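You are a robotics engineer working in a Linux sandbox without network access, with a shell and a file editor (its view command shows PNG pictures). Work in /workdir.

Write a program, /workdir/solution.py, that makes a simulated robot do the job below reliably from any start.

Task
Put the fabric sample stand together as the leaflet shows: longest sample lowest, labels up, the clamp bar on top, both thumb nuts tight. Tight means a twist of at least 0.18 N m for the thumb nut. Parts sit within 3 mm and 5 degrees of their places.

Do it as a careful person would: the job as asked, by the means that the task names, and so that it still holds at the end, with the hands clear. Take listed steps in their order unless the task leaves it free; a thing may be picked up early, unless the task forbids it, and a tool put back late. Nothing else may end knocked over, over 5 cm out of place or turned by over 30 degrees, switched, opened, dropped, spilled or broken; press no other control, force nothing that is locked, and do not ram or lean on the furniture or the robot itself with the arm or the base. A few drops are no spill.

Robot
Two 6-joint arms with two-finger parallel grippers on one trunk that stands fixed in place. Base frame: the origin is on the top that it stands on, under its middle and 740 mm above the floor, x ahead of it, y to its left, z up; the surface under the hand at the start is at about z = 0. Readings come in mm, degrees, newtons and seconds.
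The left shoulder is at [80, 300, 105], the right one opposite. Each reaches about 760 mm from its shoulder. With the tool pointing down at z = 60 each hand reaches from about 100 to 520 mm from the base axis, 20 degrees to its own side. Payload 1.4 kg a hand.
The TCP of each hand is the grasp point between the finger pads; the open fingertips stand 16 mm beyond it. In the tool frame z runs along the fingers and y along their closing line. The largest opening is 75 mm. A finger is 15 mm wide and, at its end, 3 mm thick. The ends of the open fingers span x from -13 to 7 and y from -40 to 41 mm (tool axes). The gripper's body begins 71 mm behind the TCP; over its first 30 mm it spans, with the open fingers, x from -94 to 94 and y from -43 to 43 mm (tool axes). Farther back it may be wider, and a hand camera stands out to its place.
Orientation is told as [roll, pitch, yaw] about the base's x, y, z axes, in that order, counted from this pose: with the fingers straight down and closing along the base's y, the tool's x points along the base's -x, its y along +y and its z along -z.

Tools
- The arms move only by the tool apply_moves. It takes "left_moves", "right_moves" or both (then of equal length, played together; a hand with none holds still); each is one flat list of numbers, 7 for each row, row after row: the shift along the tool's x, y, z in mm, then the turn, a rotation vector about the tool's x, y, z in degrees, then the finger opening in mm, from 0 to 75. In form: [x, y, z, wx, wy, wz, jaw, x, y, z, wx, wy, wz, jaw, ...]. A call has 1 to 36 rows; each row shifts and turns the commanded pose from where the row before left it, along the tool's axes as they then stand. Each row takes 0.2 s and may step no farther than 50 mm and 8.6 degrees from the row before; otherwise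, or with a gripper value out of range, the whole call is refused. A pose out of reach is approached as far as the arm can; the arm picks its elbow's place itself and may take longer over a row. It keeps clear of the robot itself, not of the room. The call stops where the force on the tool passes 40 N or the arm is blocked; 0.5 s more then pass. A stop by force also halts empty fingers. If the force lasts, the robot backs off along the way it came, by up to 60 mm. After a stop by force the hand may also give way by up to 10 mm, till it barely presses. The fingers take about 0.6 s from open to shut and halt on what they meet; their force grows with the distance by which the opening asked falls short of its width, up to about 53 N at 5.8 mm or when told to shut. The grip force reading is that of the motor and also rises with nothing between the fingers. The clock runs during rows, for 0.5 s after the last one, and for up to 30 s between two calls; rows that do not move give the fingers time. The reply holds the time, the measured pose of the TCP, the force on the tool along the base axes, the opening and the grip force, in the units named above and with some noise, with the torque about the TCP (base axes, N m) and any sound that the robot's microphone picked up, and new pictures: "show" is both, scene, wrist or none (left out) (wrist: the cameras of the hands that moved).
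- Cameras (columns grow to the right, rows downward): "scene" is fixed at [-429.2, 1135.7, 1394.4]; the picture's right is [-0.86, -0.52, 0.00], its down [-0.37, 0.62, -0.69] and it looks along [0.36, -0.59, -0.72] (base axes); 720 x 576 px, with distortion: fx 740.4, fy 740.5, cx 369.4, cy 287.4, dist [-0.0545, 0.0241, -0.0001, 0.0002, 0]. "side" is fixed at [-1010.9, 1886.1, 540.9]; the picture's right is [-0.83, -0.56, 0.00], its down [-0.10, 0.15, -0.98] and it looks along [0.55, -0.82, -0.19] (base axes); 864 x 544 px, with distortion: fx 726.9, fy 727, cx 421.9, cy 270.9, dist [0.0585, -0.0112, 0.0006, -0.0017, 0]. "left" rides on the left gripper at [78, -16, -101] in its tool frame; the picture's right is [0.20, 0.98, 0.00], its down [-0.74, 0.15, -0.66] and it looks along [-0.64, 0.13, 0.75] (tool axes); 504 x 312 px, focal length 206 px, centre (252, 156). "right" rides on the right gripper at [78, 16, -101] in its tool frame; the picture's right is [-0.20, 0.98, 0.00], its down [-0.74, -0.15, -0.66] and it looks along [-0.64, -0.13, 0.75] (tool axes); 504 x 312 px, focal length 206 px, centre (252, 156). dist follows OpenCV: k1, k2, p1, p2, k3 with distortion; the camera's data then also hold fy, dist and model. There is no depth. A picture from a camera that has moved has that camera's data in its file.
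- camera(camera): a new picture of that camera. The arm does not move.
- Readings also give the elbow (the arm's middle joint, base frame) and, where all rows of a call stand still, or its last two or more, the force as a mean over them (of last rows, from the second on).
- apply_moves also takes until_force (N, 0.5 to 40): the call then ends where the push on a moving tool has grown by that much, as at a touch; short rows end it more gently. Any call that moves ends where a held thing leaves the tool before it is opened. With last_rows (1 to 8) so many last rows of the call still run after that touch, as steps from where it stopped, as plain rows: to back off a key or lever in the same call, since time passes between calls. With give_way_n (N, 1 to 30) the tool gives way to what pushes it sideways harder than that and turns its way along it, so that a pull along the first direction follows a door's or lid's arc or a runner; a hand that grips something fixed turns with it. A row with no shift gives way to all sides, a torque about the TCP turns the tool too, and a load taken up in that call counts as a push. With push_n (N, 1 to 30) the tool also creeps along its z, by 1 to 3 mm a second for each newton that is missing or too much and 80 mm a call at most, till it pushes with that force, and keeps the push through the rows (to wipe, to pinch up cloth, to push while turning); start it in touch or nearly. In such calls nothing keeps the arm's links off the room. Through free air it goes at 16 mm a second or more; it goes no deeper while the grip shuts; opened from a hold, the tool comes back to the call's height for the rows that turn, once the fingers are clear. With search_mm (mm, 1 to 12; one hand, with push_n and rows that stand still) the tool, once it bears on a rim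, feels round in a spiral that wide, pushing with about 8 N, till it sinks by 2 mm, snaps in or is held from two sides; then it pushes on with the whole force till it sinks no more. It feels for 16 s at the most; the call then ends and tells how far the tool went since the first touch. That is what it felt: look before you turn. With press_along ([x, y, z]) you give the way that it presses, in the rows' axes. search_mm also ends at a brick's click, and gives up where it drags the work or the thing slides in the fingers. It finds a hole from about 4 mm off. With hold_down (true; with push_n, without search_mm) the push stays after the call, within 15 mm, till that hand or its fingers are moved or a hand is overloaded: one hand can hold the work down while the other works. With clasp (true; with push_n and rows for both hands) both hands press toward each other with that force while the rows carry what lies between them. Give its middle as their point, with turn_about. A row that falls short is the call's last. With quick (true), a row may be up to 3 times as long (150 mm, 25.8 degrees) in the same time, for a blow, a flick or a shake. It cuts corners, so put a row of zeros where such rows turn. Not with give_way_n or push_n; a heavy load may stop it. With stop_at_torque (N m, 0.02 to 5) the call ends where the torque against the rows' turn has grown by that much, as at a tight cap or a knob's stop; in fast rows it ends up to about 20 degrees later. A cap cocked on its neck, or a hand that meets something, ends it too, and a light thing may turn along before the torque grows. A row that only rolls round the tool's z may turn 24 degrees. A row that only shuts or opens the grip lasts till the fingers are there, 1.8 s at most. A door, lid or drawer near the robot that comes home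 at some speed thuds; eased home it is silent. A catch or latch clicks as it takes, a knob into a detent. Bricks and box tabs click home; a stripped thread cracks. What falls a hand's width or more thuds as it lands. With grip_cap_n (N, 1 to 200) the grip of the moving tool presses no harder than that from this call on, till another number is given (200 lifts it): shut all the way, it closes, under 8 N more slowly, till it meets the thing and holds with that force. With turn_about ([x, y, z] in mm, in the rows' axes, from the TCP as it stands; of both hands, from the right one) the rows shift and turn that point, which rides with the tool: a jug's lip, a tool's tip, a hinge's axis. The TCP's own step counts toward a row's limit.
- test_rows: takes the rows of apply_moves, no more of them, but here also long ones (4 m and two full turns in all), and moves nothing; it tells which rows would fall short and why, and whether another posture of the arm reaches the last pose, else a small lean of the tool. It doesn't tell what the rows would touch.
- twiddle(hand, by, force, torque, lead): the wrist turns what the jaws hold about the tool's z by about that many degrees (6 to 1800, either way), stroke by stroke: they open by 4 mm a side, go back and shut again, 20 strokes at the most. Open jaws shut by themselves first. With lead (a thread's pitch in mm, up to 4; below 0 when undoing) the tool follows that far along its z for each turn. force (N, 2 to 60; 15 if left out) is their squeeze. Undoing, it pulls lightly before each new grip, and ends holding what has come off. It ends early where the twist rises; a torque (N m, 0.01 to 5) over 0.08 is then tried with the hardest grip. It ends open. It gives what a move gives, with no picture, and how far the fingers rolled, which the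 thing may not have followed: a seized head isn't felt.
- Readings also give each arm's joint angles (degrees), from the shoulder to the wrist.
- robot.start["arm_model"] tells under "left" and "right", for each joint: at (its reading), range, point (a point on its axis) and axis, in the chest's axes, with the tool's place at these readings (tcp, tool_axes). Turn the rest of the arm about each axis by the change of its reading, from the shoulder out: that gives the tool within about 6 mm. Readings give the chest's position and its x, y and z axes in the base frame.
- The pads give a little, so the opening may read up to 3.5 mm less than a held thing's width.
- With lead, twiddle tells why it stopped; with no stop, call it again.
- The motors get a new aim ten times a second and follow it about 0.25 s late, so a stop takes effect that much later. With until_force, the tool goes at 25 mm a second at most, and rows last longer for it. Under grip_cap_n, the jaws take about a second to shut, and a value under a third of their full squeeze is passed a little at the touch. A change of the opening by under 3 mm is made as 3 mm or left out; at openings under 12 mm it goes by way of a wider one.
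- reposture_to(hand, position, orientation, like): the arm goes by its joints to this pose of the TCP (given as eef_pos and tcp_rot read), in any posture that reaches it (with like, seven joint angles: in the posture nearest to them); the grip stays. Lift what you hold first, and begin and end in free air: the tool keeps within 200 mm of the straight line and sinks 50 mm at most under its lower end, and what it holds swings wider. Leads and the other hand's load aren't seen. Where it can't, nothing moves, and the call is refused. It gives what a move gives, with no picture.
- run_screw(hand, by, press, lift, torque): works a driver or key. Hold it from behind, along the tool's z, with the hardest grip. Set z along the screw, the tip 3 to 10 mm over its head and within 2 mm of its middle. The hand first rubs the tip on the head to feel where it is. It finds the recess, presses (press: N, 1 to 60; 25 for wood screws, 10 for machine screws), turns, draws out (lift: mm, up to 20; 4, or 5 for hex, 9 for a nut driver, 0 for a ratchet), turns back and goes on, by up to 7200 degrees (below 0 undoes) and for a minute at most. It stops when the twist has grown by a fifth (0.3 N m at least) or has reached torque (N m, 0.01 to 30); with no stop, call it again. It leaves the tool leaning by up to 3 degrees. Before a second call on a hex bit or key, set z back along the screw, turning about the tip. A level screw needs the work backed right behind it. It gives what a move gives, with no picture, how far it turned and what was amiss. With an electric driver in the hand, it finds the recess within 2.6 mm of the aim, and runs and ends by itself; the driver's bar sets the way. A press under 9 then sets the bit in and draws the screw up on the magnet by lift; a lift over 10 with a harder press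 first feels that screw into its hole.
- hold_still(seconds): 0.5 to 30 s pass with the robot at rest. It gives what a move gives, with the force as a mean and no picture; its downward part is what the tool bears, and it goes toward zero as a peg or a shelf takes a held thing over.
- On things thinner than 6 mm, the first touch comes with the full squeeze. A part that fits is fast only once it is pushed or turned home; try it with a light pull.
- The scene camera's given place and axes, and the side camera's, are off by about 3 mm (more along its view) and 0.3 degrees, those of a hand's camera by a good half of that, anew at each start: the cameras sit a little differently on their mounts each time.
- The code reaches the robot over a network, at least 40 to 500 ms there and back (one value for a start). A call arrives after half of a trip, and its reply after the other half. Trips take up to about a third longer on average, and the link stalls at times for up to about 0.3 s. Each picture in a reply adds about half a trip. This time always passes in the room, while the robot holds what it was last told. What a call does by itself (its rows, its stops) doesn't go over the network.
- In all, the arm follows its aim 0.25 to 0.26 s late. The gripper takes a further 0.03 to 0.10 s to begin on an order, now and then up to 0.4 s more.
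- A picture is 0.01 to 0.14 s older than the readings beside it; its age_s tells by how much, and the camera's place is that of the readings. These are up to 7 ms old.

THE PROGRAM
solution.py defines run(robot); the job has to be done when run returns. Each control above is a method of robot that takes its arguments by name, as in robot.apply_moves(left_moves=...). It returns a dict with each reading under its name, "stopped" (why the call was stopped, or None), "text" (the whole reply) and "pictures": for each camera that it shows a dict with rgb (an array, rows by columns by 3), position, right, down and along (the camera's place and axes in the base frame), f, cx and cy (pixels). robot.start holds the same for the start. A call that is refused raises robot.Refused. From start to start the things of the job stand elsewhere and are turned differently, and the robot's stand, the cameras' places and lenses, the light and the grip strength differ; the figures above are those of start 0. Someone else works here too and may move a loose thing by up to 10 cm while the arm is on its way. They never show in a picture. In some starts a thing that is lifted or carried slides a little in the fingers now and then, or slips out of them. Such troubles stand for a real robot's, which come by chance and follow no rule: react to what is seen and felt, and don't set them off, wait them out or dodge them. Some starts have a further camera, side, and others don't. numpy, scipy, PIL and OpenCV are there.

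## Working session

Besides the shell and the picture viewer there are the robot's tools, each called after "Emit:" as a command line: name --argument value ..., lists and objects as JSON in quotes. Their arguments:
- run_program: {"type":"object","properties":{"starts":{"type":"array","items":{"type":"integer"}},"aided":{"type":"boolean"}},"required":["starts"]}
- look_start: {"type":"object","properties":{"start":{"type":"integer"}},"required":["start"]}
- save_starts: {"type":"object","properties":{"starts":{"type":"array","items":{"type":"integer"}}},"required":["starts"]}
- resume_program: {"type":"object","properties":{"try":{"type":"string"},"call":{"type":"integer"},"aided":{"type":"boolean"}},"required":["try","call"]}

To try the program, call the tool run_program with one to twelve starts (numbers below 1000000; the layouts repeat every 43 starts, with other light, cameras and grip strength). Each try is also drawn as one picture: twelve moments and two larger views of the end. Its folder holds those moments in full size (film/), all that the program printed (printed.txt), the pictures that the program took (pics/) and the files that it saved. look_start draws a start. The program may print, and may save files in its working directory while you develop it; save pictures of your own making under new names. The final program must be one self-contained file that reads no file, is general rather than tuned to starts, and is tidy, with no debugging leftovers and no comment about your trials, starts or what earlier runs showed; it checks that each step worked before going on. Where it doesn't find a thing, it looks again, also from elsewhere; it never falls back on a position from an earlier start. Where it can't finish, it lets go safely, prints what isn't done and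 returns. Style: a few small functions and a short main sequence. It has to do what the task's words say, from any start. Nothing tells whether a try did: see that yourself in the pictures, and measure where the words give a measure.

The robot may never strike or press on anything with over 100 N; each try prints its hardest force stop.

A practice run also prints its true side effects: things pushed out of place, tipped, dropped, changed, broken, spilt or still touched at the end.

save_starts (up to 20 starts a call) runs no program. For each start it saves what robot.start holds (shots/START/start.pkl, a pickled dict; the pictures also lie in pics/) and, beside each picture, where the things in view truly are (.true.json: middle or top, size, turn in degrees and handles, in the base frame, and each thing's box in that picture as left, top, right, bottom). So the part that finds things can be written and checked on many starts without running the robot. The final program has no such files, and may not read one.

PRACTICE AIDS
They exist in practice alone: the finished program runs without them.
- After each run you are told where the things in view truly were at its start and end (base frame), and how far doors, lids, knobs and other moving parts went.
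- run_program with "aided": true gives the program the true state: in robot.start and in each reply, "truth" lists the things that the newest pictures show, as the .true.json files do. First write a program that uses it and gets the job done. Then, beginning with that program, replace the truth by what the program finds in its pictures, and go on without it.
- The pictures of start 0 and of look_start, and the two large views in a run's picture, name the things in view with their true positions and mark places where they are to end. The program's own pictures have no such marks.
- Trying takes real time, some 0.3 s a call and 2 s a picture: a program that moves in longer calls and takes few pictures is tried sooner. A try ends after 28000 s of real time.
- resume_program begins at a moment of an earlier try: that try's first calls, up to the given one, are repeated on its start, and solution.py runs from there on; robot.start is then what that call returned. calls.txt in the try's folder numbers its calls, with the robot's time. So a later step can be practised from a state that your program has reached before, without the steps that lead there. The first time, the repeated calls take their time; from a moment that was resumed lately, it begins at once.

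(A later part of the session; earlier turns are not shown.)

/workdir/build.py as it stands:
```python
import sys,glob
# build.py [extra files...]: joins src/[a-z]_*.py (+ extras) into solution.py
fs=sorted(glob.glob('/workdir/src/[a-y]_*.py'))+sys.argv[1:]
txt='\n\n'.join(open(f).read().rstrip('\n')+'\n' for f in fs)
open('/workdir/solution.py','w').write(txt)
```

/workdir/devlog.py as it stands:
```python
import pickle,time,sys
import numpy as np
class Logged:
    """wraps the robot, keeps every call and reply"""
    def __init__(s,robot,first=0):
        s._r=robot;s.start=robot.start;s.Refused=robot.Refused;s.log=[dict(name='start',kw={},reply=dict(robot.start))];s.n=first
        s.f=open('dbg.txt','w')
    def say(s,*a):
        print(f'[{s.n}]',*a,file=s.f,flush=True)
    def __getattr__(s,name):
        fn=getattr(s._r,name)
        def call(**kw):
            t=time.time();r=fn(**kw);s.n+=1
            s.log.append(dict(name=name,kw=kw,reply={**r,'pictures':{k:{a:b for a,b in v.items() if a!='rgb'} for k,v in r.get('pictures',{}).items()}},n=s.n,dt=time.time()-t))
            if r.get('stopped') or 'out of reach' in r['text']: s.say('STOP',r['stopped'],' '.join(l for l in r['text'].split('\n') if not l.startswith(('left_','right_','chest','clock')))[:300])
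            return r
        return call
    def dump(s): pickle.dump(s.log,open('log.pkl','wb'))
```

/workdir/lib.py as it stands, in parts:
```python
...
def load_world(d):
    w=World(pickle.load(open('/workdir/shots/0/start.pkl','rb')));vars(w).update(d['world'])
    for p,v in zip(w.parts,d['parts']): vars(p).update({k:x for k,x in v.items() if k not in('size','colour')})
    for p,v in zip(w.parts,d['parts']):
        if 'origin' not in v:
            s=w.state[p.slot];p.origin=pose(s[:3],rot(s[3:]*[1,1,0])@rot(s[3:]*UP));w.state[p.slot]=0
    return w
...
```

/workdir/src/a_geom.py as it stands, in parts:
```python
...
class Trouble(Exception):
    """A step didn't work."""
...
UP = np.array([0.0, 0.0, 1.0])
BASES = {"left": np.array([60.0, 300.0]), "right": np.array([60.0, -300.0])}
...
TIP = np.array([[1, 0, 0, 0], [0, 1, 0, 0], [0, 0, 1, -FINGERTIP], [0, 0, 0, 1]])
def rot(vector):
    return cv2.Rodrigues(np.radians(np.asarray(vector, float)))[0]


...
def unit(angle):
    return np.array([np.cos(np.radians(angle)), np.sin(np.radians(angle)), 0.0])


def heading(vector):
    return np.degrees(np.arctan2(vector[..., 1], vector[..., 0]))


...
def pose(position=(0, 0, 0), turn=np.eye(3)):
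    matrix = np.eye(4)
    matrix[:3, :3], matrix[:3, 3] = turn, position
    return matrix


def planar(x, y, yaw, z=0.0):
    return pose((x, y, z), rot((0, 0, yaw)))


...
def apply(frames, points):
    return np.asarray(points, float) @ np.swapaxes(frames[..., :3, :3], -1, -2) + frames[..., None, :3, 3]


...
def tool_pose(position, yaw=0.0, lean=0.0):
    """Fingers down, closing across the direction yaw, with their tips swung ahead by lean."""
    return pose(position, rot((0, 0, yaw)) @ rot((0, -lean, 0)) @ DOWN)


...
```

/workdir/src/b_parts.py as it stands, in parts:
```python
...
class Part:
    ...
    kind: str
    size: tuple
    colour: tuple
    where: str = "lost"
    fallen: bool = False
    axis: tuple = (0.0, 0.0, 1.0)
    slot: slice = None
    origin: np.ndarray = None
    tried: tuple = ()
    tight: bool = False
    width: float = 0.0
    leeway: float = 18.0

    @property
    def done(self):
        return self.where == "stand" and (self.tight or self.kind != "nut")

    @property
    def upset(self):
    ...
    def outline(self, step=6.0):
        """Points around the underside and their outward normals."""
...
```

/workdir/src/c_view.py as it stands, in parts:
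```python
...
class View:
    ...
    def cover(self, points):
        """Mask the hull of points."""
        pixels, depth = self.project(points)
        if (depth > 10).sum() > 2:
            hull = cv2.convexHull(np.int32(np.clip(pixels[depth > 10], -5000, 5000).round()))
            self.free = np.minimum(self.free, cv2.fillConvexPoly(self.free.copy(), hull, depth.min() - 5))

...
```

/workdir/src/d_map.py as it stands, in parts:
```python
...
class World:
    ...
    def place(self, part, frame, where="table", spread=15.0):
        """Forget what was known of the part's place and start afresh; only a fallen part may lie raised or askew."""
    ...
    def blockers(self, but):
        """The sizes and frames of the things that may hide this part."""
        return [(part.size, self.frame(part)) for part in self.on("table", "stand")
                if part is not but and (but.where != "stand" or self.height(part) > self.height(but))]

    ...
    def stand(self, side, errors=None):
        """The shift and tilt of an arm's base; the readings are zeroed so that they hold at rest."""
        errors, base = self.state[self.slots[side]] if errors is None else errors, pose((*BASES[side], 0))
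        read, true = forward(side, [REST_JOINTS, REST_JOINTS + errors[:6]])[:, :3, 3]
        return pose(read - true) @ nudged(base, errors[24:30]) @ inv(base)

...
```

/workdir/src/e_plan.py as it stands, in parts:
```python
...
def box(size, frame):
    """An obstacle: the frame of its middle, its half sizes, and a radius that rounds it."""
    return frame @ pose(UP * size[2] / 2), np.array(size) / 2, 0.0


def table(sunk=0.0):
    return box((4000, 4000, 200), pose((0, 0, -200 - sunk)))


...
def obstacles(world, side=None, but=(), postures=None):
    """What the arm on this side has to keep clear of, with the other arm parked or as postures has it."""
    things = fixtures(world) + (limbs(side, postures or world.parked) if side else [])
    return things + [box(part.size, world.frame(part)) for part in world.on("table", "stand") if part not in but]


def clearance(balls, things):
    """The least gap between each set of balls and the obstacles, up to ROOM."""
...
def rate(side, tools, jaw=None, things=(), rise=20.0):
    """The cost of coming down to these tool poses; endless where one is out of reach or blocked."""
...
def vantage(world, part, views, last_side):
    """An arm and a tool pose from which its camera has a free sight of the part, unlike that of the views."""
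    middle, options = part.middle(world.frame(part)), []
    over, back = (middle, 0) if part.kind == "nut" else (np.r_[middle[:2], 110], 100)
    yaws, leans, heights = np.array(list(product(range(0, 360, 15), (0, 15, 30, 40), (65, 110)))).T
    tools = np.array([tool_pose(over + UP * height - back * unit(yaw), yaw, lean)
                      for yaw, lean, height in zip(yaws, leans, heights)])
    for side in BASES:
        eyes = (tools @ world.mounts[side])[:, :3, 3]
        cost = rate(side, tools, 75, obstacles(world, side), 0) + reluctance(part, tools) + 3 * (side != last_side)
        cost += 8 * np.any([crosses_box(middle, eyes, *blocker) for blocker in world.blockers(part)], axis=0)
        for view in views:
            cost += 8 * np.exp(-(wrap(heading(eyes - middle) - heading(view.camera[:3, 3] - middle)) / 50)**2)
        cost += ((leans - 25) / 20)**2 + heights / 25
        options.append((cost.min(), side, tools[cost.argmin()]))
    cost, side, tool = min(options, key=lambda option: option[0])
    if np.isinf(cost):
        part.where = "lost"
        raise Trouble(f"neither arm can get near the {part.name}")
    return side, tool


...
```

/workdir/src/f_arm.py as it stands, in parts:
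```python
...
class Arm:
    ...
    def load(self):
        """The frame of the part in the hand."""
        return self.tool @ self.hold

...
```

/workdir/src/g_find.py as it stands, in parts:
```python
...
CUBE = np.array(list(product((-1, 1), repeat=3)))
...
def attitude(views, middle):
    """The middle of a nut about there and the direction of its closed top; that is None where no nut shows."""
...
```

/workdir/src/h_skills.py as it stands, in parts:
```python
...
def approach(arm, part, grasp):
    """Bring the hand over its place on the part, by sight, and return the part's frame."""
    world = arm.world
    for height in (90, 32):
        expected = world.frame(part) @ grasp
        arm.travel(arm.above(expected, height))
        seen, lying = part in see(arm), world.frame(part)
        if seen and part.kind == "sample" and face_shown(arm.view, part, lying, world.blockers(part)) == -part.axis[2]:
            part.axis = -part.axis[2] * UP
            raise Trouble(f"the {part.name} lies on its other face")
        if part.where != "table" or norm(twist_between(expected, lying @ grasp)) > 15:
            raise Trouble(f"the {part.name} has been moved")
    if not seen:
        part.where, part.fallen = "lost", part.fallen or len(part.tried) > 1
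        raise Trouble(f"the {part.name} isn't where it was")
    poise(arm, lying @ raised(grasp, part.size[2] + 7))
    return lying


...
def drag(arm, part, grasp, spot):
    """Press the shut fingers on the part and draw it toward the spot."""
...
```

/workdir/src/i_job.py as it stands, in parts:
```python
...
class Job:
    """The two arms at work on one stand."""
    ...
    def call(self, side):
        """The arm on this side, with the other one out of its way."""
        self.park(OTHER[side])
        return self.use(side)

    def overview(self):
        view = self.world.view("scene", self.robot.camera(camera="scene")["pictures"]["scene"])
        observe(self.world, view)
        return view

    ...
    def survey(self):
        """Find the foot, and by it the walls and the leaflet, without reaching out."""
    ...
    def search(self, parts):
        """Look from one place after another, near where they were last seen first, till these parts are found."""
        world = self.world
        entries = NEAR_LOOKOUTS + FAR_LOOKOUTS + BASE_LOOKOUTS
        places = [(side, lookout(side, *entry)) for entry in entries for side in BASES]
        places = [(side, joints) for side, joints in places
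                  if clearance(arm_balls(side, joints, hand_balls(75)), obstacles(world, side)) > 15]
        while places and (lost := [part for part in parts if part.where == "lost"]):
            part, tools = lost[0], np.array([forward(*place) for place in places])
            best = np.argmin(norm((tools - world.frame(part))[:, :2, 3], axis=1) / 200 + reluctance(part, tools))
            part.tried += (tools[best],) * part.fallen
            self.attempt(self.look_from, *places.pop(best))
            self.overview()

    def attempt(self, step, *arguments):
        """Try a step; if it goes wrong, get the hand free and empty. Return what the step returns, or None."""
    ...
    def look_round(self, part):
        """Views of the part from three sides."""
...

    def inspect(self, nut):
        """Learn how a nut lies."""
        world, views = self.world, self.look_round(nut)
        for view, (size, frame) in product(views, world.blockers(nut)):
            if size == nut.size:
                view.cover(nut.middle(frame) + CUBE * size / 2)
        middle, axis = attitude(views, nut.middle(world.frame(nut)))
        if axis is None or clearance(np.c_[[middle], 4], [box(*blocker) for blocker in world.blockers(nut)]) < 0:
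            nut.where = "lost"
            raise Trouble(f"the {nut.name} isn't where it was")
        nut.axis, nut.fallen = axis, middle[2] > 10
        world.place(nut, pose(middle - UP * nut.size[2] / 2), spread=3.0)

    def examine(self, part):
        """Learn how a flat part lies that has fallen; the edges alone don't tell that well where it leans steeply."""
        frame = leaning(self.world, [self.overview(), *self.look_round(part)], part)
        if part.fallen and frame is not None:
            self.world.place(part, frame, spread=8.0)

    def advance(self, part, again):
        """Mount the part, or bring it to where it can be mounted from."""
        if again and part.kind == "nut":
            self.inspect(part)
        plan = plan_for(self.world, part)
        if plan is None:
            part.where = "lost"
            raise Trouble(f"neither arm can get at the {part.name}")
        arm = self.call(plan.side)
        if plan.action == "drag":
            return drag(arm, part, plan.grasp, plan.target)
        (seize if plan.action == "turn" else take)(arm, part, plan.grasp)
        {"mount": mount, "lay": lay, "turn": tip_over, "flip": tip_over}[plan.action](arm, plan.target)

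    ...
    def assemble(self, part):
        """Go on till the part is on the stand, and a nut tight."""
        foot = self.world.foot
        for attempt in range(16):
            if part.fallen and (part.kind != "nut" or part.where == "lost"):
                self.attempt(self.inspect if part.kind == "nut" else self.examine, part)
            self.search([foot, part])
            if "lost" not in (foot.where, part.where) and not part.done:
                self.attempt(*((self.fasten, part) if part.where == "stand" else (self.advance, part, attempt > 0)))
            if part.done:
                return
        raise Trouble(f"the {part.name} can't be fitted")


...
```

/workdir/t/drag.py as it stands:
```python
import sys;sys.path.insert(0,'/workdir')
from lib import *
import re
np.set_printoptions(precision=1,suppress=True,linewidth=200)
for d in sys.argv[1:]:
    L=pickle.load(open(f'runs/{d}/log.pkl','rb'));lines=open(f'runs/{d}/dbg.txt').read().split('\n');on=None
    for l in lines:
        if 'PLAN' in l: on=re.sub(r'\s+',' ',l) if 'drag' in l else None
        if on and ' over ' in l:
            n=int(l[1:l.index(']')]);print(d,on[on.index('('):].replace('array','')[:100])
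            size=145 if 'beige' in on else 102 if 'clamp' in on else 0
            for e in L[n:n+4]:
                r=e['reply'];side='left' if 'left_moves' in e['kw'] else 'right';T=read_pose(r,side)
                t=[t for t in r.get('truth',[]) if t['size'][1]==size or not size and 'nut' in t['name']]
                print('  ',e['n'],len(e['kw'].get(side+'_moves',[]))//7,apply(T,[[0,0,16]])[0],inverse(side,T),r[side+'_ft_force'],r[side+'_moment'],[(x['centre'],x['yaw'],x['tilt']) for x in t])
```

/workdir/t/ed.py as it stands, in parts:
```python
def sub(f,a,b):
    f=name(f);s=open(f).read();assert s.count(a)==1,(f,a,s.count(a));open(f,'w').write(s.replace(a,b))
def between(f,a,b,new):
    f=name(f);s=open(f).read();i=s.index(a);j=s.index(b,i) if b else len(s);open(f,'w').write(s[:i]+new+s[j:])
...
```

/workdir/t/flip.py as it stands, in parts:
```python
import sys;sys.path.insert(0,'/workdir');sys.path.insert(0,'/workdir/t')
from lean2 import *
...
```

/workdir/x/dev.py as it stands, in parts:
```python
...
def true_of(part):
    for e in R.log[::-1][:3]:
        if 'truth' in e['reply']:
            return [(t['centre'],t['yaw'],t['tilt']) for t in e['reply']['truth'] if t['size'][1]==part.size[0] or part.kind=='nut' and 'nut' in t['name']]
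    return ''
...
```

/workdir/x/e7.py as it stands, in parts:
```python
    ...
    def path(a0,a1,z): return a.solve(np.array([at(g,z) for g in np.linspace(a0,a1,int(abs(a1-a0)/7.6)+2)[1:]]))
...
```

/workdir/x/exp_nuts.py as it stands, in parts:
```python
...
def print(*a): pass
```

```bash
cd /workdir; ls x t; cat t/ed.py; for f in x/exp_drag*.py; do echo "## $f"; cat $f; done; grep -n "PLAN.*beige" runs/044*593*/dbg.txt | cut -c1-220 | head -8; cat src/d_map.py
```

```text
t:
ag.py
att.py
att2.py
att3.py
att4.py
attset.pkl
attset.py
ba.py
ba2.py
base.py
base2.py
base3.py
base4.py
body.py
c.py
calls.py
cam.py
cam2.py
cam3.py
cam4.py
catch.py
col.py
cover.py
cover2.py
creep.py
crop.py
d5.py
d6.py
det.py
det2.py
det3.py
det4.py
drag.py
drops.py
ed.py
ekf.py
err.pkl
err.py
err2.py
ev.sh
eye2.py
eye3.py
eyes.py
eyes2.py
eyesa.pkl
eyesb.pkl
eyeset.py
fall.py
fallset.pkl
fallset.py
fd.py
flip.py
flipview.py
fr.py
fr2.py
fs.py
fs2.py
h.py
hb.py
hh.py
hold.py
hold2.py
hole.py
hole2.py
hole3.py
keep.py
kp.py
lean2.py
lf.py
lf2.py
lie.py
look.py
lostfoot.py
low.py
lowexp.py
mont.py
moved.py
mv.py
mvset.pkl
mvset.py
mvview.py
n37.py
n37b.py
nut.py
nutcrop.py
oldroute.py
path.py
pl.py
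plan.py
pole.py
q.py
q1.py
q2.py
r264.py
r477.py
rect.py
rect2.py
routeends.py
routes0.pkl
routes43.pkl
routeset.py
routetest.py
rt.py
s.sh
safe.py
slips.py
slips2.py
stat.py
steep.py
steepview.py
stick.py
stiff.py
sv.py
sv2.py
sv3.py
taps.py
top.py
topag.py
turnpl.py
why.py

x:
a0.py
a1.py
common.py
dev.py
e1.py
e10.py
e2.py
e3.py
e4.py
e5.py
e6.py
e7.py
e8.py
e9.py
exp_all.py
exp_drop.py
exp_lean.py
exp_lower.py
exp_mix.py
exp_nuts.py
exp_stop.py
nuts.py
probe.py
s1.py
def sub(f,a,b):
    f=name(f);s=open(f).read();assert s.count(a)==1,(f,a,s.count(a));open(f,'w').write(s.replace(a,b))
def between(f,a,b,new):
    f=name(f);s=open(f).read();i=s.index(a);j=s.index(b,i) if b else len(s);open(f,'w').write(s[:i]+new+s[j:])
def name(f):
    import glob
    return f if '/' in f else glob.glob(f'/workdir/src/{f}_*.py')[0]
## x/exp_drag*.py
153:[258] PLAN t=636 beige sample [ 806.8 -216.4   -0.   -89.7] ('drag', 'right', 22.5, array([  61.9,  -18. ,    8. , -178.6]), 54, array([ 500.2, -338.4,   -0. ,  -89.7]))
157:[267] PLAN t=660 beige sample [ 497.3 -337.     0.   -88.8] ('mount', 'right', 0.4, array([  0.,   0.,   0., 180.]), 15, array([49.5,  0. , 59.8,  0. ]))
165:[279] PLAN t=767 beige sample [ 742.4 -213.    45.6  -80.6] None
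171:[287] PLAN t=927 beige sample [ 789.8 -215.2   12.6  -84.1] ('drag', 'right', 19.6, array([  11.1,  -11. ,    8. , -180. ]), 52, array([ 492.6, -358.7,   12.6,  -84.1]))
180:[303] PLAN t=1083 beige sample [ 487.9 -356.    -7.   -87.2] ('mount', 'right', 1.7, array([ 12.1,   0. ,   0. , 180. ]), 15, array([49.5,  0. , 59.8,  0. ]))
192:[321] PLAN t=1310 beige sample [ 772.8 -217.1   23.  -100.8] ('drag', 'right', 11.9, array([  55.3,  -11. ,    8. , -177.6]), 44, array([ 473.1, -230.5,   23. , -100.8]))
200:[332] PLAN t=1481 beige sample [ 772.8 -215.8   23.1  -86.2] ('drag', 'right', 14.1, array([ 12.4, -18. ,   8. , 170.9]), 43, array([ 474.3, -246.1,   23.1,  -86.2]))
210:[346] PLAN t=1636 beige sample [ 784.4 -216.3   14.9  -85.9] ('drag', 'right', 19.8, array([ 33.2, -11. ,   8. ,  -0.2]), 55, array([ 482.9, -350.5,   14.9,  -85.9]))
# ---------------------------------------------------------------- the map

JOINT_ERROR = np.array([0.6, 0.7, 1.0, 2.5, 2.0, 3.0])
JOINT_DRIFT = np.array([0.08, 0.08, 0.12, 0.12, 0.12, 0.12])
BACKLASH = np.array([0.135, 0.04, 0.02, 0.03, 0.12, 0.13])
STAND_ERROR = np.array([3.0, 3.0, 4.0, 0.4, 0.7, 0.2])
BACKLASH_ERROR = np.array([0.05, 0.02, 0.02, 0.03, 0.06, 0.06])
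MOUNT_ERROR = np.array([2.0, 2.0, 2.0, 0.3, 0.3, 0.3])
SCENE_ERROR = np.array([4.0, 4.0, 4.0, 0.3, 0.3, 0.3])
SCALE_ERROR = np.full(6, 0.6)
REST_JOINTS = np.array([0.0, 25.0, 73.5, 81.5, 0.0, 0.0])
GRIP_ERROR = np.array([1.3, 0.8, 1.0, 0.7, 0.7, 1.5])
SLIP_ERROR = np.array([4.0, 0.5, 2.0, 1.0, 4.0, 1.0])
FIND_ERROR = np.array([8.0, 8.0, 12.0, 3.0, 3.0, 4.0])
FALL_ERROR = np.array([12.0, 12.0, 12.0, 8.0, 8.0, 6.0])


class World:
    """A Kalman filter over the places of the parts and the errors of arms and cameras."""

    def __init__(self, start):
        self.parts = kit()
        self.foot = self.parts[0]
        self.mounts = {side: inv(read_pose(start, side)) @ camera_frame(start["pictures"][side]) for side in BASES}
        self.postures = {side: inverse(side, read_pose(start, side)) for side in BASES}
        self.last_joints, self.parked = dict(self.postures), dict.fromkeys(BASES, FOLDED)
        self.bench = self.leaflet = None
        arm_error = np.r_[JOINT_ERROR, JOINT_DRIFT, SCALE_ERROR, BACKLASH_ERROR, STAND_ERROR, MOUNT_ERROR]
        spreads = [arm_error, arm_error, SCENE_ERROR] + [np.full(6, 0.01)] * len(self.parts)
        ends = np.cumsum([len(spread) for spread in spreads])
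        slots = [slice(end - len(spread), end) for end, spread in zip(ends, spreads)]
        self.slots = dict(zip(("left", "right", "scene"), slots))
        for part, slot in zip(self.parts, slots[3:]):
            part.slot, part.origin = slot, pose()
        self.state, self.covariance = np.zeros(ends[-1]), np.diag(np.concatenate(spreads)**2)

    def local(self, part):
        """The part's frame in the foot's if it is on the stand, else in the robot's."""
        return nudged(part.origin, self.state[part.slot])

    def frame(self, part):
        return self.local(self.foot) @ self.local(part) if part.where == "stand" else self.local(part)

    def height(self, part):
        return self.local(part)[2, 3]

    def place(self, part, frame, where="table", spread=15.0):
        """Forget what was known of the part's place and start afresh; only a fallen part may lie raised or askew."""
        if where == "stand":
            frame, part.fallen = inv(self.frame(self.foot)) @ frame, False
        level = planar(*frame[:2, 3], heading(frame[:3, 0]), frame[2, 3] * (where == "stand"))
        part.where, part.origin = where, frame if part.fallen else level
        self.state[part.slot] = self.covariance[part.slot] = self.covariance[:, part.slot] = 0
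        loose = [20, 8, 8] if part.fallen else [0.01] * 3
        self.covariance[part.slot, part.slot] = np.diag([spread, spread, *loose, min(spread / 2, 10)])**2

    def on(self, *places):
        return [part for part in self.parts if part.where in places]

    @property
    def top(self):
        """The uppermost flat part of the stand."""
        return [self.foot, *(part for part in self.on("stand") if part.kind != "nut")][-1]

    def blockers(self, but):
        """The sizes and frames of the things that may hide this part."""
        return [(part.size, self.frame(part)) for part in self.on("table", "stand")
                if part is not but and (but.where != "stand" or self.height(part) > self.height(but))]

    def joint_error(self, side, readings, slack, errors=None):
        """How far the links stand from their motors; slack runs from -1 to 1 through the gears' play."""
        offset, drift, scale, backlash = (self.state[self.slots[side]] if errors is None else errors)[:24].reshape(4, 6)
        return offset + drift + scale * (readings - REST_JOINTS) / 100 - (BACKLASH + backlash) * slack

    def stand(self, side, errors=None):
        """The shift and tilt of an arm's base; the readings are zeroed so that they hold at rest."""
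        errors, base = self.state[self.slots[side]] if errors is None else errors, pose((*BASES[side], 0))
        read, true = forward(side, [REST_JOINTS, REST_JOINTS + errors[:6]])[:, :3, 3]
        return pose(read - true) @ nudged(base, errors[24:30]) @ inv(base)

    def camera(self, view, errors):
        if view.name not in BASES:
            return nudged(camera_frame(view.picture), errors)
        joints = view.readings + self.joint_error(view.name, view.readings, view.slack, errors)
        tool = self.stand(view.name, errors) @ forward(view.name, joints)
        return tool @ nudged(self.mounts[view.name], errors[30:])

    def aim_view(self, view):
        errors = self.state[self.slots[view.name]]
        view.camera = self.camera(view, errors)
        if view.name in BASES:
            view.tool = view.camera @ inv(nudged(self.mounts[view.name], errors[30:]))

    def age(self, side, joints):
        """Let the part of an arm's error that hangs on its posture fade with the way it has gone."""
        keep = np.exp(-0.05 - norm(joints - self.last_joints[side]) / 60)
        drift = np.arange(6, 12) + self.slots[side].start
        self.state[drift] *= keep
        self.covariance[drift] *= keep
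        self.covariance[:, drift] *= keep
        self.covariance[drift, drift] += (1 - keep**2) * JOINT_DRIFT**2
        self.last_joints[side] = joints

    def rows(self, view, part, points, pull):
        """How the pixels of these points of the part answer to the state."""
        rows = np.zeros((len(points), len(self.state)))
        rows[:, self.slots[view.name]] = -twist_rows(points, pull, view.camera[:3, 3]) @ view.by_errors
        rows[:, part.slot] = twist_rows(points, pull, self.frame(part)[:3, 3])
        if part.where == "stand":
            foot = self.frame(self.foot)
            rows[:, part.slot] = rows[:, part.slot] @ np.kron(np.eye(2), foot[:3, :3])
            rows[:, self.foot.slot] = twist_rows(points, pull, foot[:3, 3])
        return rows

    def spot_rows(self, view, part, spots):
        """How the pixels of these spots, given in the part's frame, answer to the state."""
        points = apply(self.frame(part), spots).repeat(2, axis=0)
        return self.rows(view, part, points, view.pull(points, np.tile(np.eye(2), (len(spots), 1))))

    def doubt(self, view, part):
        """By how many pixels the part may stand off its expected place in the view."""
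        rows = self.spot_rows(view, part, spots_in_view(view, part, self.frame(part)))
        return np.sqrt((rows @ self.covariance * rows).sum() / 4)

    def sight(self, view, part, frame):
        """Take in that the part shows at frame; if the map can't explain that, the part has been moved."""
        spots = spots_in_view(view, part, frame)
        for _ in range(3):
            rows = self.spot_rows(view, part, spots)
            misfit = (view.project(apply(frame, spots))[0] - view.project(apply(self.frame(part), spots))[0]).ravel()
            weights = inv(rows @ self.covariance @ rows.T + 3.0**2 * np.eye(8))
            if part.where == "table" and misfit @ weights @ misfit < 25:
                gain = self.covariance @ rows.T @ weights
                self.state += gain @ misfit
                self.covariance -= gain @ rows @ self.covariance
                break
            self.place(part, frame, spread=60.0)
        self.aim_view(view)

    def absorb(self, view, parts):
        """Fit the state to the edges of these parts in the view."""
        prior, information = self.state.copy(), inv(self.covariance)
        widest = 2.5 * max(self.doubt(view, part) for part in parts)
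        for radius in [wide for wide in (16, 12, 8) if wide < widest] + [6, 4, 3, 2, 2]:
            total, push = information.copy(), information @ (prior - self.state)
            for part in parts:
                points, pull, misfit, weight = measure(view, part, self.frame(part), self.blockers(part), radius)
                rows = self.rows(view, part, points, pull)
                far = np.maximum(1.0, norm(points - view.camera[:3, 3], axis=1) / 280)
                weighted = rows.T * weight / (max(1.0, radius / 2) * far)**2
                total, push = total + weighted @ rows, push + weighted @ misfit
            self.state += np.linalg.solve(total, push)
            self.aim_view(view)
        self.covariance = inv(total)

    def confirm(self, view, parts):
        """Fit the state to those of the parts that the view shows where the map has them, and return these."""
        while parts:
            before = self.state.copy(), self.covariance.copy()
            self.absorb(view, parts)
            kept = [part for part in parts if shown(view, part, self.frame(part), self.blockers(part))]
            if kept == parts:
                break
            self.state, self.covariance = before
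            self.aim_view(view)
            parts = kept
        return parts

    def in_view(self, view):
        """The parts on the table and on top of the stack that should show well, the best marked first."""
        parts = self.on("table") + [self.top] * (self.foot.where == "table")
        ranges = {part: norm(self.frame(part)[:3, 3] - view.camera[:3, 3]) for part in parts}
        near = [part for part in ranges if view.name == "scene" or ranges[part] < 520]
        return [part for part in sorted(near, key=lambda part: (part.kind != "sample", ranges[part]))
                if len(visible_edges(view, part, self.frame(part), self.blockers(part))[0]) > 12]

    def view(self, name, picture, opening=0.0, slack=0.0):
        """The picture with the best known place of its camera and with the gripper masked."""
        view = View(name, picture)
        if name in BASES:
            view.readings, view.slack = inverse(name, view.camera @ inv(self.mounts[name])), slack
            view.camera = self.mounts[name]
            finger = FINGER + [0, opening / 2, 0]
            for hull in (finger, finger * [1, -1, 1], PALM):
                view.cover(hull)
            self.age(name, view.readings)
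        view.by_errors = sensitivity(lambda errors: self.camera(view, errors), self.state[self.slots[name]])
        self.aim_view(view)
        return view


def spots_in_view(view, part, frame):
    """Four spots around the part's face, in its frame, spread over as much of it as the picture holds."""
    rim = part.outline()[0] + UP * part.size[2]
    seen = view.shows(apply(frame, rim))
    rim = rim[seen] if seen.sum() > 3 else rim
    return rim[(np.arange(1, 8, 2) * len(rim)) // 8]


def fit_frame(view, part, frame, pivot, spread, radii, blockers=(), holes=True):
    """The part's frame that suits its edges and holes in the view; spread tells how far off it may be about pivot."""
    axes, origin, moved = np.kron(np.eye(2), pivot[:3, :3]), pivot[:3, 3], np.zeros(6)
    information = axes @ np.diag(spread**-2.0) @ axes.T
    for radius in radii:
        points, pull, misfit, weight = measure(view, part, frame, blockers, radius, holes)
        rows = twist_rows(points, pull, origin)
        weighted = rows.T * weight / max(1.0, radius / 2)**2
        change = np.linalg.solve(information + weighted @ rows, weighted @ misfit - information @ moved)
        frame, moved = nudged(pose(origin), change) @ pose(-origin) @ frame, moved + change
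    return framecat: 'x/exp_drag*.py': No such file or directory
```

```bash
cd /workdir; export OMP_NUM_THREADS=1 OPENBLAS_NUM_THREADS=1
cat > /tmp/e.py <<'E'
import sys;sys.path.insert(0,'/workdir/t')
from ed import *
sub('i','''            part.tried += (tools[best],) * part.fallen
''','''            if part.fallen:
                part.tried += (tools[best],)
''')
sub('b','''    tried: tuple = ()
''','''    tried: tuple = ()
    misses: int = 0
''')
sub('h','''    if not seen:
        part.where, part.fallen = "lost", part.fallen or len(part.tried) > 1
''','''    part.misses = 0 if seen else part.misses + 1
    if not seen:
        part.where, part.fallen = "lost", part.fallen or part.misses > 1
''')
sub('e','''    if np.isinf(cost):
        part.where = "lost"
        raise''','''    if np.isinf(cost):
        part.where = "lost" if part.kind == "nut" else part.where
        raise''')
between('i','    def inspect(self, nut):','    def examine(','''    def inspect(self, nut):
        """Learn how a nut lies, where the views have it or else where it was."""
        world = self.world
        before, views = world.frame(nut), self.look_round(nut)
        for view, (size, frame) in product(views, world.blockers(nut)):
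            if size == nut.size:
                view.cover(nut.middle(frame) + CUBE * size / 2)
        for frame in (world.frame(nut), before):
            middle, axis = attitude(views, nut.middle(frame))
            if axis is not None and clearance(np.c_[[middle], 4], [box(*other) for other in world.blockers(nut)]) > 0:
                nut.axis, nut.fallen = axis, bool(middle[2] > 10)
                return world.place(nut, pose(middle - UP * nut.size[2] / 2), spread=3.0)
        nut.where = "lost"
        raise Trouble(f"the {nut.name} isn't where it was")

''')
sub('i','''    def advance(self, part, again):
        """Mount the part, or bring it to where it can be mounted from."""
        if again and part.kind == "nut":
''','''    def advance(self, part, unsure):
        """Mount the part, or bring it to where it can be mounted from."""
        if unsure and part.kind == "nut":
''')
sub('i','''            if part.fallen and (part.kind != "nut" or part.where == "lost"):
                self.attempt(self.inspect if part.kind == "nut" else self.examine, part)
''','''            unsure = attempt > 0
            if part.fallen and (part.kind != "nut" or part.where == "lost"):
                self.attempt(self.inspect if part.kind == "nut" else self.examine, part)
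                unsure = part.where == "lost"
''')
sub('i','(self.advance, part, attempt > 0)','(self.advance, part, unsure)')
E
python3 /tmp/e.py; cat lib.py | head -80; ls runs/044*593*/ | grep -v "^[doh][0-9]" | head -30; cat t/pl.py | head -30
```

```text
import glob,pickle,json,os,time
for _f in sorted(glob.glob('/workdir/src/[a-y]_*.py')): exec(compile(open(_f).read(),_f,'exec'))
np.set_printoptions(precision=2,suppress=True,linewidth=170)
def truth(s):
    T={}
    for f in sorted(glob.glob(f'/workdir/shots/{s%43}/pics/*.true.json')):
        for th in json.load(open(f))['things']: T[(th['name'],tuple(th['centre']))]=th
    return list(T.values())
def true_frames(world,things):
    out={};nuts=[p for p in world.parts if p.kind=='nut']
    for t in things:
        if t['name']=='thumb nut': p=nuts.pop(0)
        elif t['name'] in('fabric sample','clamp bar','sample stand foot'): p=[p for p in world.parts if p.size[0]==t['size'][1]][0]
        else: continue
        out[p]=planar(*t['centre'][:2],t['yaw']+90)
    return out
def draw(view,items,k=2,mask=False):
    im=cv2.resize(view.picture['rgb'],None,fx=k,fy=k,interpolation=cv2.INTER_CUBIC)
    if mask:
        cs,_=cv2.findContours(cv2.resize(np.uint8(view.free>9e3),None,fx=k,fy=k),cv2.RETR_LIST,cv2.CHAIN_APPROX_NONE);cv2.drawContours(im,cs,-1,(255,0,255))
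    for p,F in items:
        P=p.outline()[0]+[0,0,p.size[2]]
        if p.kind=='foot': P=np.r_[P,POSTS]
        elif p.kind!='nut': P=np.r_[P,p.holes]
        else: P=np.r_[P,p.outline()[0]]
        uv,z=view.project(apply(F,P))
        for u in uv[z>20]:
            if abs(u).max()<3000: cv2.circle(im,tuple(np.int32((u*k+(k-1)/2)*16)),int(14),(0,255,0),-1,cv2.LINE_AA,4)
    return im
def sheet(ims,cols,name='/workdir/v/m.png'):
    H=max(i.shape[0] for i in ims);W=max(i.shape[1] for i in ims)
    ims=[cv2.copyMakeBorder(i,0,H-i.shape[0],0,W-i.shape[1],0) for i in ims]
    while len(ims)%cols: ims.append(ims[0]*0)
    cv2.imwrite(name,np.vstack([np.hstack(ims[i:i+cols]) for i in range(0,len(ims),cols)])[...,::-1])
def true_world(s):
    w=World(pickle.load(open(f'/workdir/shots/{s}/start.pkl','rb')));T=truth(s)
    for p,F in true_frames(w,T).items(): w.place(p,F,spread=1.0)
    l=[t for t in T if 'leaflet' in t['name']]
    w.leaflet=planar(*l[0]['centre'][:2],l[0]['yaw']+90)@pose((-93,0,0)) if l else planar(664,-192,-3)@pose((-93,0,0))
    w.bench=w.frame(w.foot);w.parked={s:parking(w,s) for s in BASES}
    return w
SURVEYS=sorted(glob.glob('/workdir/runs/024_start*'))
def replay(d,w=None):
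    """yields (world, name, picture, opening, slack) for each picture of a logged run, keeping world.postures"""
    L=pickle.load(open(d+'/log.pkl','rb'))
    width={s:75. for s in BASES}
    for e in L:
        r=e['reply']
        for s in BASES:
            if s+'_eef_pos' in r: w.postures[s]=inverse(s,read_pose(r,s));width[s]=r[s+'_width']
        if e['name']=='start': yield 'scene',r['pictures']['scene'],0,0
        if e['name']=='camera':
            n=e['kw']['camera'];yield n,r['pictures'][n],width.get(n,0),e.get('slack',0)
def world_for(d,true=True):
    s=int(d.split('start')[-1]);w=World(pickle.load(open(d+'/log.pkl','rb'))[0]['reply']);tw=true_world(s%43)
    if true:
        for p,q in zip(w.parts,tw.parts): w.place(p,tw.frame(q),spread=1.0)
        w.bench,w.leaflet=tw.bench,tw.leaflet
    return w,tw
def dump_world(w): return dict(world={k:v for k,v in vars(w).items() if k not in('parts','foot')},parts=[dict(vars(p)) for p in w.parts])
def load_world(d):
    w=World(pickle.load(open('/workdir/shots/0/start.pkl','rb')));vars(w).update(d['world'])
    for p,v in zip(w.parts,d['parts']): vars(p).update({k:x for k,x in v.items() if k not in('size','colour')})
    for p,v in zip(w.parts,d['parts']):
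        if 'origin' not in v:
            s=w.state[p.slot];p.origin=pose(s[:3],rot(s[3:]*[1,1,0])@rot(s[3:]*UP));w.state[p.slot]=0
    return w
def dump_view(w,v,f,**extra):
    pic={**v.picture,'rgb':cv2.imencode('.png',v.picture['rgb'])[1]}
    pickle.dump(dict(dump_world(w),view={**{k:x for k,x in vars(v).items() if k not in('image','picture','free')},'picture':pic,'free':cv2.imencode('.png',np.uint16(np.clip(v.free,0,1e4)))[1]},extra=extra),open(f,'wb'))
def load_view(f):
    d=pickle.load(open(f,'rb'));w=load_world(d);x=d['view'];x['picture']['rgb']=cv2.imdecode(x['picture']['rgb'],-1);x['free']=cv2.imdecode(x['free'],-1);x['free']=np.float32(x['free'])*(1e4 if x['free'].dtype==np.uint8 else 1)
    v=View(x['name'],x['picture']);vars(v).update(x);return w,v,d['extra']
calls.txt
ck0016.pkl
ck0021.pkl
ck0026.pkl
ck0031.pkl
ck0054.pkl
ck0071.pkl
ck0079.pkl
ck0082.pkl
ck0103.pkl
ck0118.pkl
ck0125.pkl
ck0129.pkl
ck0136.pkl
ck0151.pkl
ck0168.pkl
ck0175.pkl
ck0192.pkl
ck0215.pkl
ck0236.pkl
ck0258.pkl
ck0267.pkl
ck0273.pkl
ck0276.pkl
ck0279.pkl
ck0281.pkl
ck0284.pkl
ck0287.pkl
ck0296.pkl
ck0303.pkl
import sys;sys.path.insert(0,'/workdir')
from lib import *
for s in map(int,sys.argv[1:]) if sys.argv[1:] else range(43):
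    w=true_world(s);out=[];t0=time.time()
    for p in w.parts[1:]:
        o=''
        for k in range(4):
            pl=plan_for(w,p)
            if pl is None: o+='NONE'+str(np.int32(w.state[p.slot][[0,1,5]]).tolist());break
            o+=f'{pl.side[0]}{pl.cost:.1f}'+dict(mount='',lay='>',drag='~',turn='@')[pl.action]
            if pl.action=='mount': break
            w.place(p,pl.target if pl.action!='turn' else pose(fingertips(pl.target)[:3,3]))
        w.place(p,w.frame(w.foot)@seats(w,p)[0],'stand');out.append(p.name[:2]+':'+o)
    print(s,int(w.state[w.foot.slot][1]),' '.join(out),round(time.time()-t0),flush=True)
```

```bash
cd /workdir; export OMP_NUM_THREADS=1 OPENBLAS_NUM_THREADS=1
cat > t/dr2.py <<'E'
import sys;sys.path.insert(0,'/workdir')
from lib import *
import lib
d=pickle.load(open(glob.glob('runs/044*593*/ck0258.pkl')[0],'rb'));w=load_world(d);p=w.parts[6];p.tried=()
print(w.frame(p)[:3,3],w.stand('right'))
frame=w.frame(p);side='right';things=obstacles(w,side,but=[p])+[table()]
rim=p.outline(step=30)[0]
for inset in (7,10,14,18,22):
  for lean in (42,48,54,60,66):
    best=[]
    for edge in rim:
        spot=edge*(1-np.array([2,2,0])*inset/p.size)
        point=apply(frame,[spot+UP*8])[0]
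        rolls=np.array((0,-90,90,-105,105,180))
        hands=np.array([tool_pose((0,0,0),0,lean)@planar(-5*(r==0),0,r)@TIP for r in rolls])
        tools=pose(point,rot(UP*heading(point[:2]-BASES[side])))@hands
        c=rate(side,tools,0,things,rise=0)
        best.append((c,spot))
    C=np.array([b[0] for b in best]);print(inset,lean,C.min(0),best[C.min(1).argmin()][1])
E
python3 t/dr2.py; python3 t/drag.py $(cd runs; ls -d 044*593*) | head -12; grep -l "'drag'" runs/0[34]*/dbg.txt | head -20
```

```text
[ 806.76 -216.36   -0.  ] [[ 1.   -0.   -0.01 19.39]
 [ 0.    1.   -0.   -0.94]
 [ 0.01  0.    1.   -4.64]
 [ 0.    0.    0.    1.  ]]
7 42 [inf inf inf inf inf inf] [ 65.5  -15.12   0.  ]
7 48 [inf inf inf inf inf inf] [ 65.5  -15.12   0.  ]
7 54 [inf 1.9 1.9 inf inf inf] [ 61.89 -18.     0.  ]
7 60 [ inf 2.43 2.43  inf  inf  inf] [ 61.89 -18.     0.  ]
7 66 [inf inf inf inf inf inf] [ 65.5  -15.12   0.  ]
10 42 [inf inf inf inf inf inf] [ 62.5 -12.6   0. ]
10 48 [inf inf inf inf inf inf] [ 62.5 -12.6   0. ]
10 54 [ inf 2.13 2.13  inf  inf  inf] [ 59.05 -15.     0.  ]
10 60 [inf 2.5 2.5 inf inf inf] [ 59.05 -15.     0.  ]
10 66 [inf inf inf inf inf inf] [ 62.5 -12.6   0. ]
14 42 [inf inf inf inf inf inf] [58.5  -9.24  0.  ]
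14 48 [inf inf inf inf inf inf] [58.5  -9.24  0.  ]
14 54 [inf inf inf inf inf inf] [58.5  -9.24  0.  ]
14 60 [ inf 2.62 2.62  inf  inf  inf] [ 55.27 -11.     0.  ]
14 66 [inf inf inf inf inf inf] [58.5  -9.24  0.  ]
18 42 [inf inf inf inf inf inf] [54.5  -5.88  0.  ]
18 48 [inf inf inf inf inf inf] [54.5  -5.88  0.  ]
18 54 [inf inf inf inf inf inf] [54.5  -5.88  0.  ]
18 60 [ inf 2.77 2.77  inf  inf  inf] [51.49 -7.    0.  ]
18 66 [inf inf inf inf inf inf] [54.5  -5.88  0.  ]
22 42 [inf inf inf inf inf inf] [50.5  -2.52  0.  ]
22 48 [inf inf inf inf inf inf] [50.5  -2.52  0.  ]
22 54 [inf inf inf inf inf inf] [50.5  -2.52  0.  ]
22 60 [ inf 2.98 2.98  inf  inf  inf] [47.71 -3.    0.  ]
22 66 [inf inf inf inf inf inf] [50.5  -2.52  0.  ]
044_start593 ('drag', 'right', 22.5, ([ 61.9, -18. , 8. , -178.6]), 54, ([ 500.2, -338.4, -0. , -89.7]))
   263 6 [ 781.  -280.9   36.7] [ -3.4  65.1  48.3   8.8   5.5 -85.3] [1.6, 0.0, 0.6] [-0.02, 0.04, -0.02] [([805.0, -216.0, 4.0], 179.0, 0)]
   264 16 [ 782.5 -280.6   24.9] [ -3.2  65.8  50.6   4.7   5.2 -85. ] [0.0, -0.3, 5.5] [0.03, -0.01, -0.01] [([806.0, -216.0, 4.0], 180.0, 0)]
   265 22 [ 628.9 -338.    18. ] [-12.2  35.6 108.9 -21.7  13.  -79.4] [4.4, 0.2, 1.3] [0.02, -0.11, -0.02] [([806.0, -216.0, 4.0], 180.0, 0)]
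   266 21 [ 472.7 -406.9   16.3] [-30.4  14.9 140.2 -27.8  26.  -67.2] [1.8, 0.0, 0.3] [0.02, 0.0, -0.07] [([806.0, -216.0, 4.0], 180.0, 0)]
044_start593 ('drag', 'right', 19.6, ([ 11.1, -11. , 8. , -180. ]), 52, ([ 492.6, -358.7, 12.6, -84.1]))
   292 6 [ 783.7 -226.1   51.9] [  2.7  64.5  46.   11.1  -1.3 -86.6] [0.2, 0.0, 0.9] [0.01, 0.04, 0.0] [([806.0, -216.0, 4.0], 180.0, 0)]
   293 16 [ 783.8 -226.2   24.5] [  2.7  66.4  48.2   7.3  -1.4 -86.1] [-1.6, 0.4, 3.2] [0.0, 0.0, 0.01] [([806.0, -216.0, 4.0], 179.0, 0)]
   294 22 [ 629.8 -294.5   18.5] [ -5.9  34.1 110.6 -22.4   6.5 -81.2] [3.5, 0.6, 0.7] [-0.05, 0.25, 0.01] [([803.0, -217.0, 4.0], 178.0, 0)]
   295 21 [ 469.6 -373.5   17.4] [-24.2  11.  144.9 -30.2  20.  -69.5] [1.7, 0.5, 0.6] [0.03, -0.05, -0.02] [([803.0, -217.0, 4.0], 178.0, 0)]
runs/031_start276/dbg.txt
runs/031_start292/dbg.txt
runs/031_start295/dbg.txt
runs/031_start298/dbg.txt
runs/033_start319/dbg.txt
runs/033_start323/dbg.txt
runs/033_start332/dbg.txt
runs/033_start335/dbg.txt
runs/033_start338/dbg.txt
runs/033_start341/dbg.txt
runs/034_start346/dbg.txt
runs/034_start349/dbg.txt
runs/034_start361/dbg.txt
runs/034_start365/dbg.txt
runs/034_start369/dbg.txt
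runs/034_start378/dbg.txt
runs/035_start401/dbg.txt
runs/035_start405/dbg.txt
runs/035_start409/dbg.txt
runs/035_start421/dbg.txt
```

```bash
cd /workdir; export OMP_NUM_THREADS=1 OPENBLAS_NUM_THREADS=1
cat > x/exp_drag.py <<'E'
def main(robot):
    global PRESS
    job=Job(robot);job.survey();w=job.world;p=w.parts[6];job.search([p])
    k=int(abs(robot.start['pictures']['scene']['position'][0])*10)
    V=[(54,14,5),(60,22,5),(54,14,11),(60,22,12),(54,22,2),(60,14,5),(54,7,5)]
    V=V[k%7:]+V[:k%7]
    arm=job.call('right')
    def one(lean,inset,press):
        global PRESS
        PRESS=press;frame=w.frame(p);things=obstacles(w,'right',but=[p])+[table()];best=[]
        for edge in p.outline(step=30)[0]:
            spot=edge*(1-np.array([2,2,0])*inset/p.size);point=apply(frame,[spot+UP*8])[0]
            hands=np.array([tool_pose((0,0,0),0,lean)@planar(0,0,r)@TIP for r in (-90,90)])
            tools=pose(point,rot(UP*heading(point[:2]-BASES['right'])))@hands
            c=rate('right',tools,0,things,rise=0)+norm(point[:2]-BASES['right'])/50;best.append((c.min(),tools[c.argmin()],spot,point))
        c,tool,spot,point=min(best,key=lambda b:b[0])
        if np.isinf(c): return print('VAR',lean,inset,press,'infeasible')
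        t0=true_of(p);drag(arm,p,inv(frame)@tool,pose(-45*unit(heading(point[:2]-BASES['right'])))@frame)
        job.overview();print('VAR',lean,inset,press,spot.round(),t0,'->',true_of(p));p.tried=()
    for v in V[:6]:
        job.search([p]);p.fallen=False
        job.attempt(one,*v)
E
python3 build.py x/dev.py x/exp_drag.py
```

```text
(no output)
```

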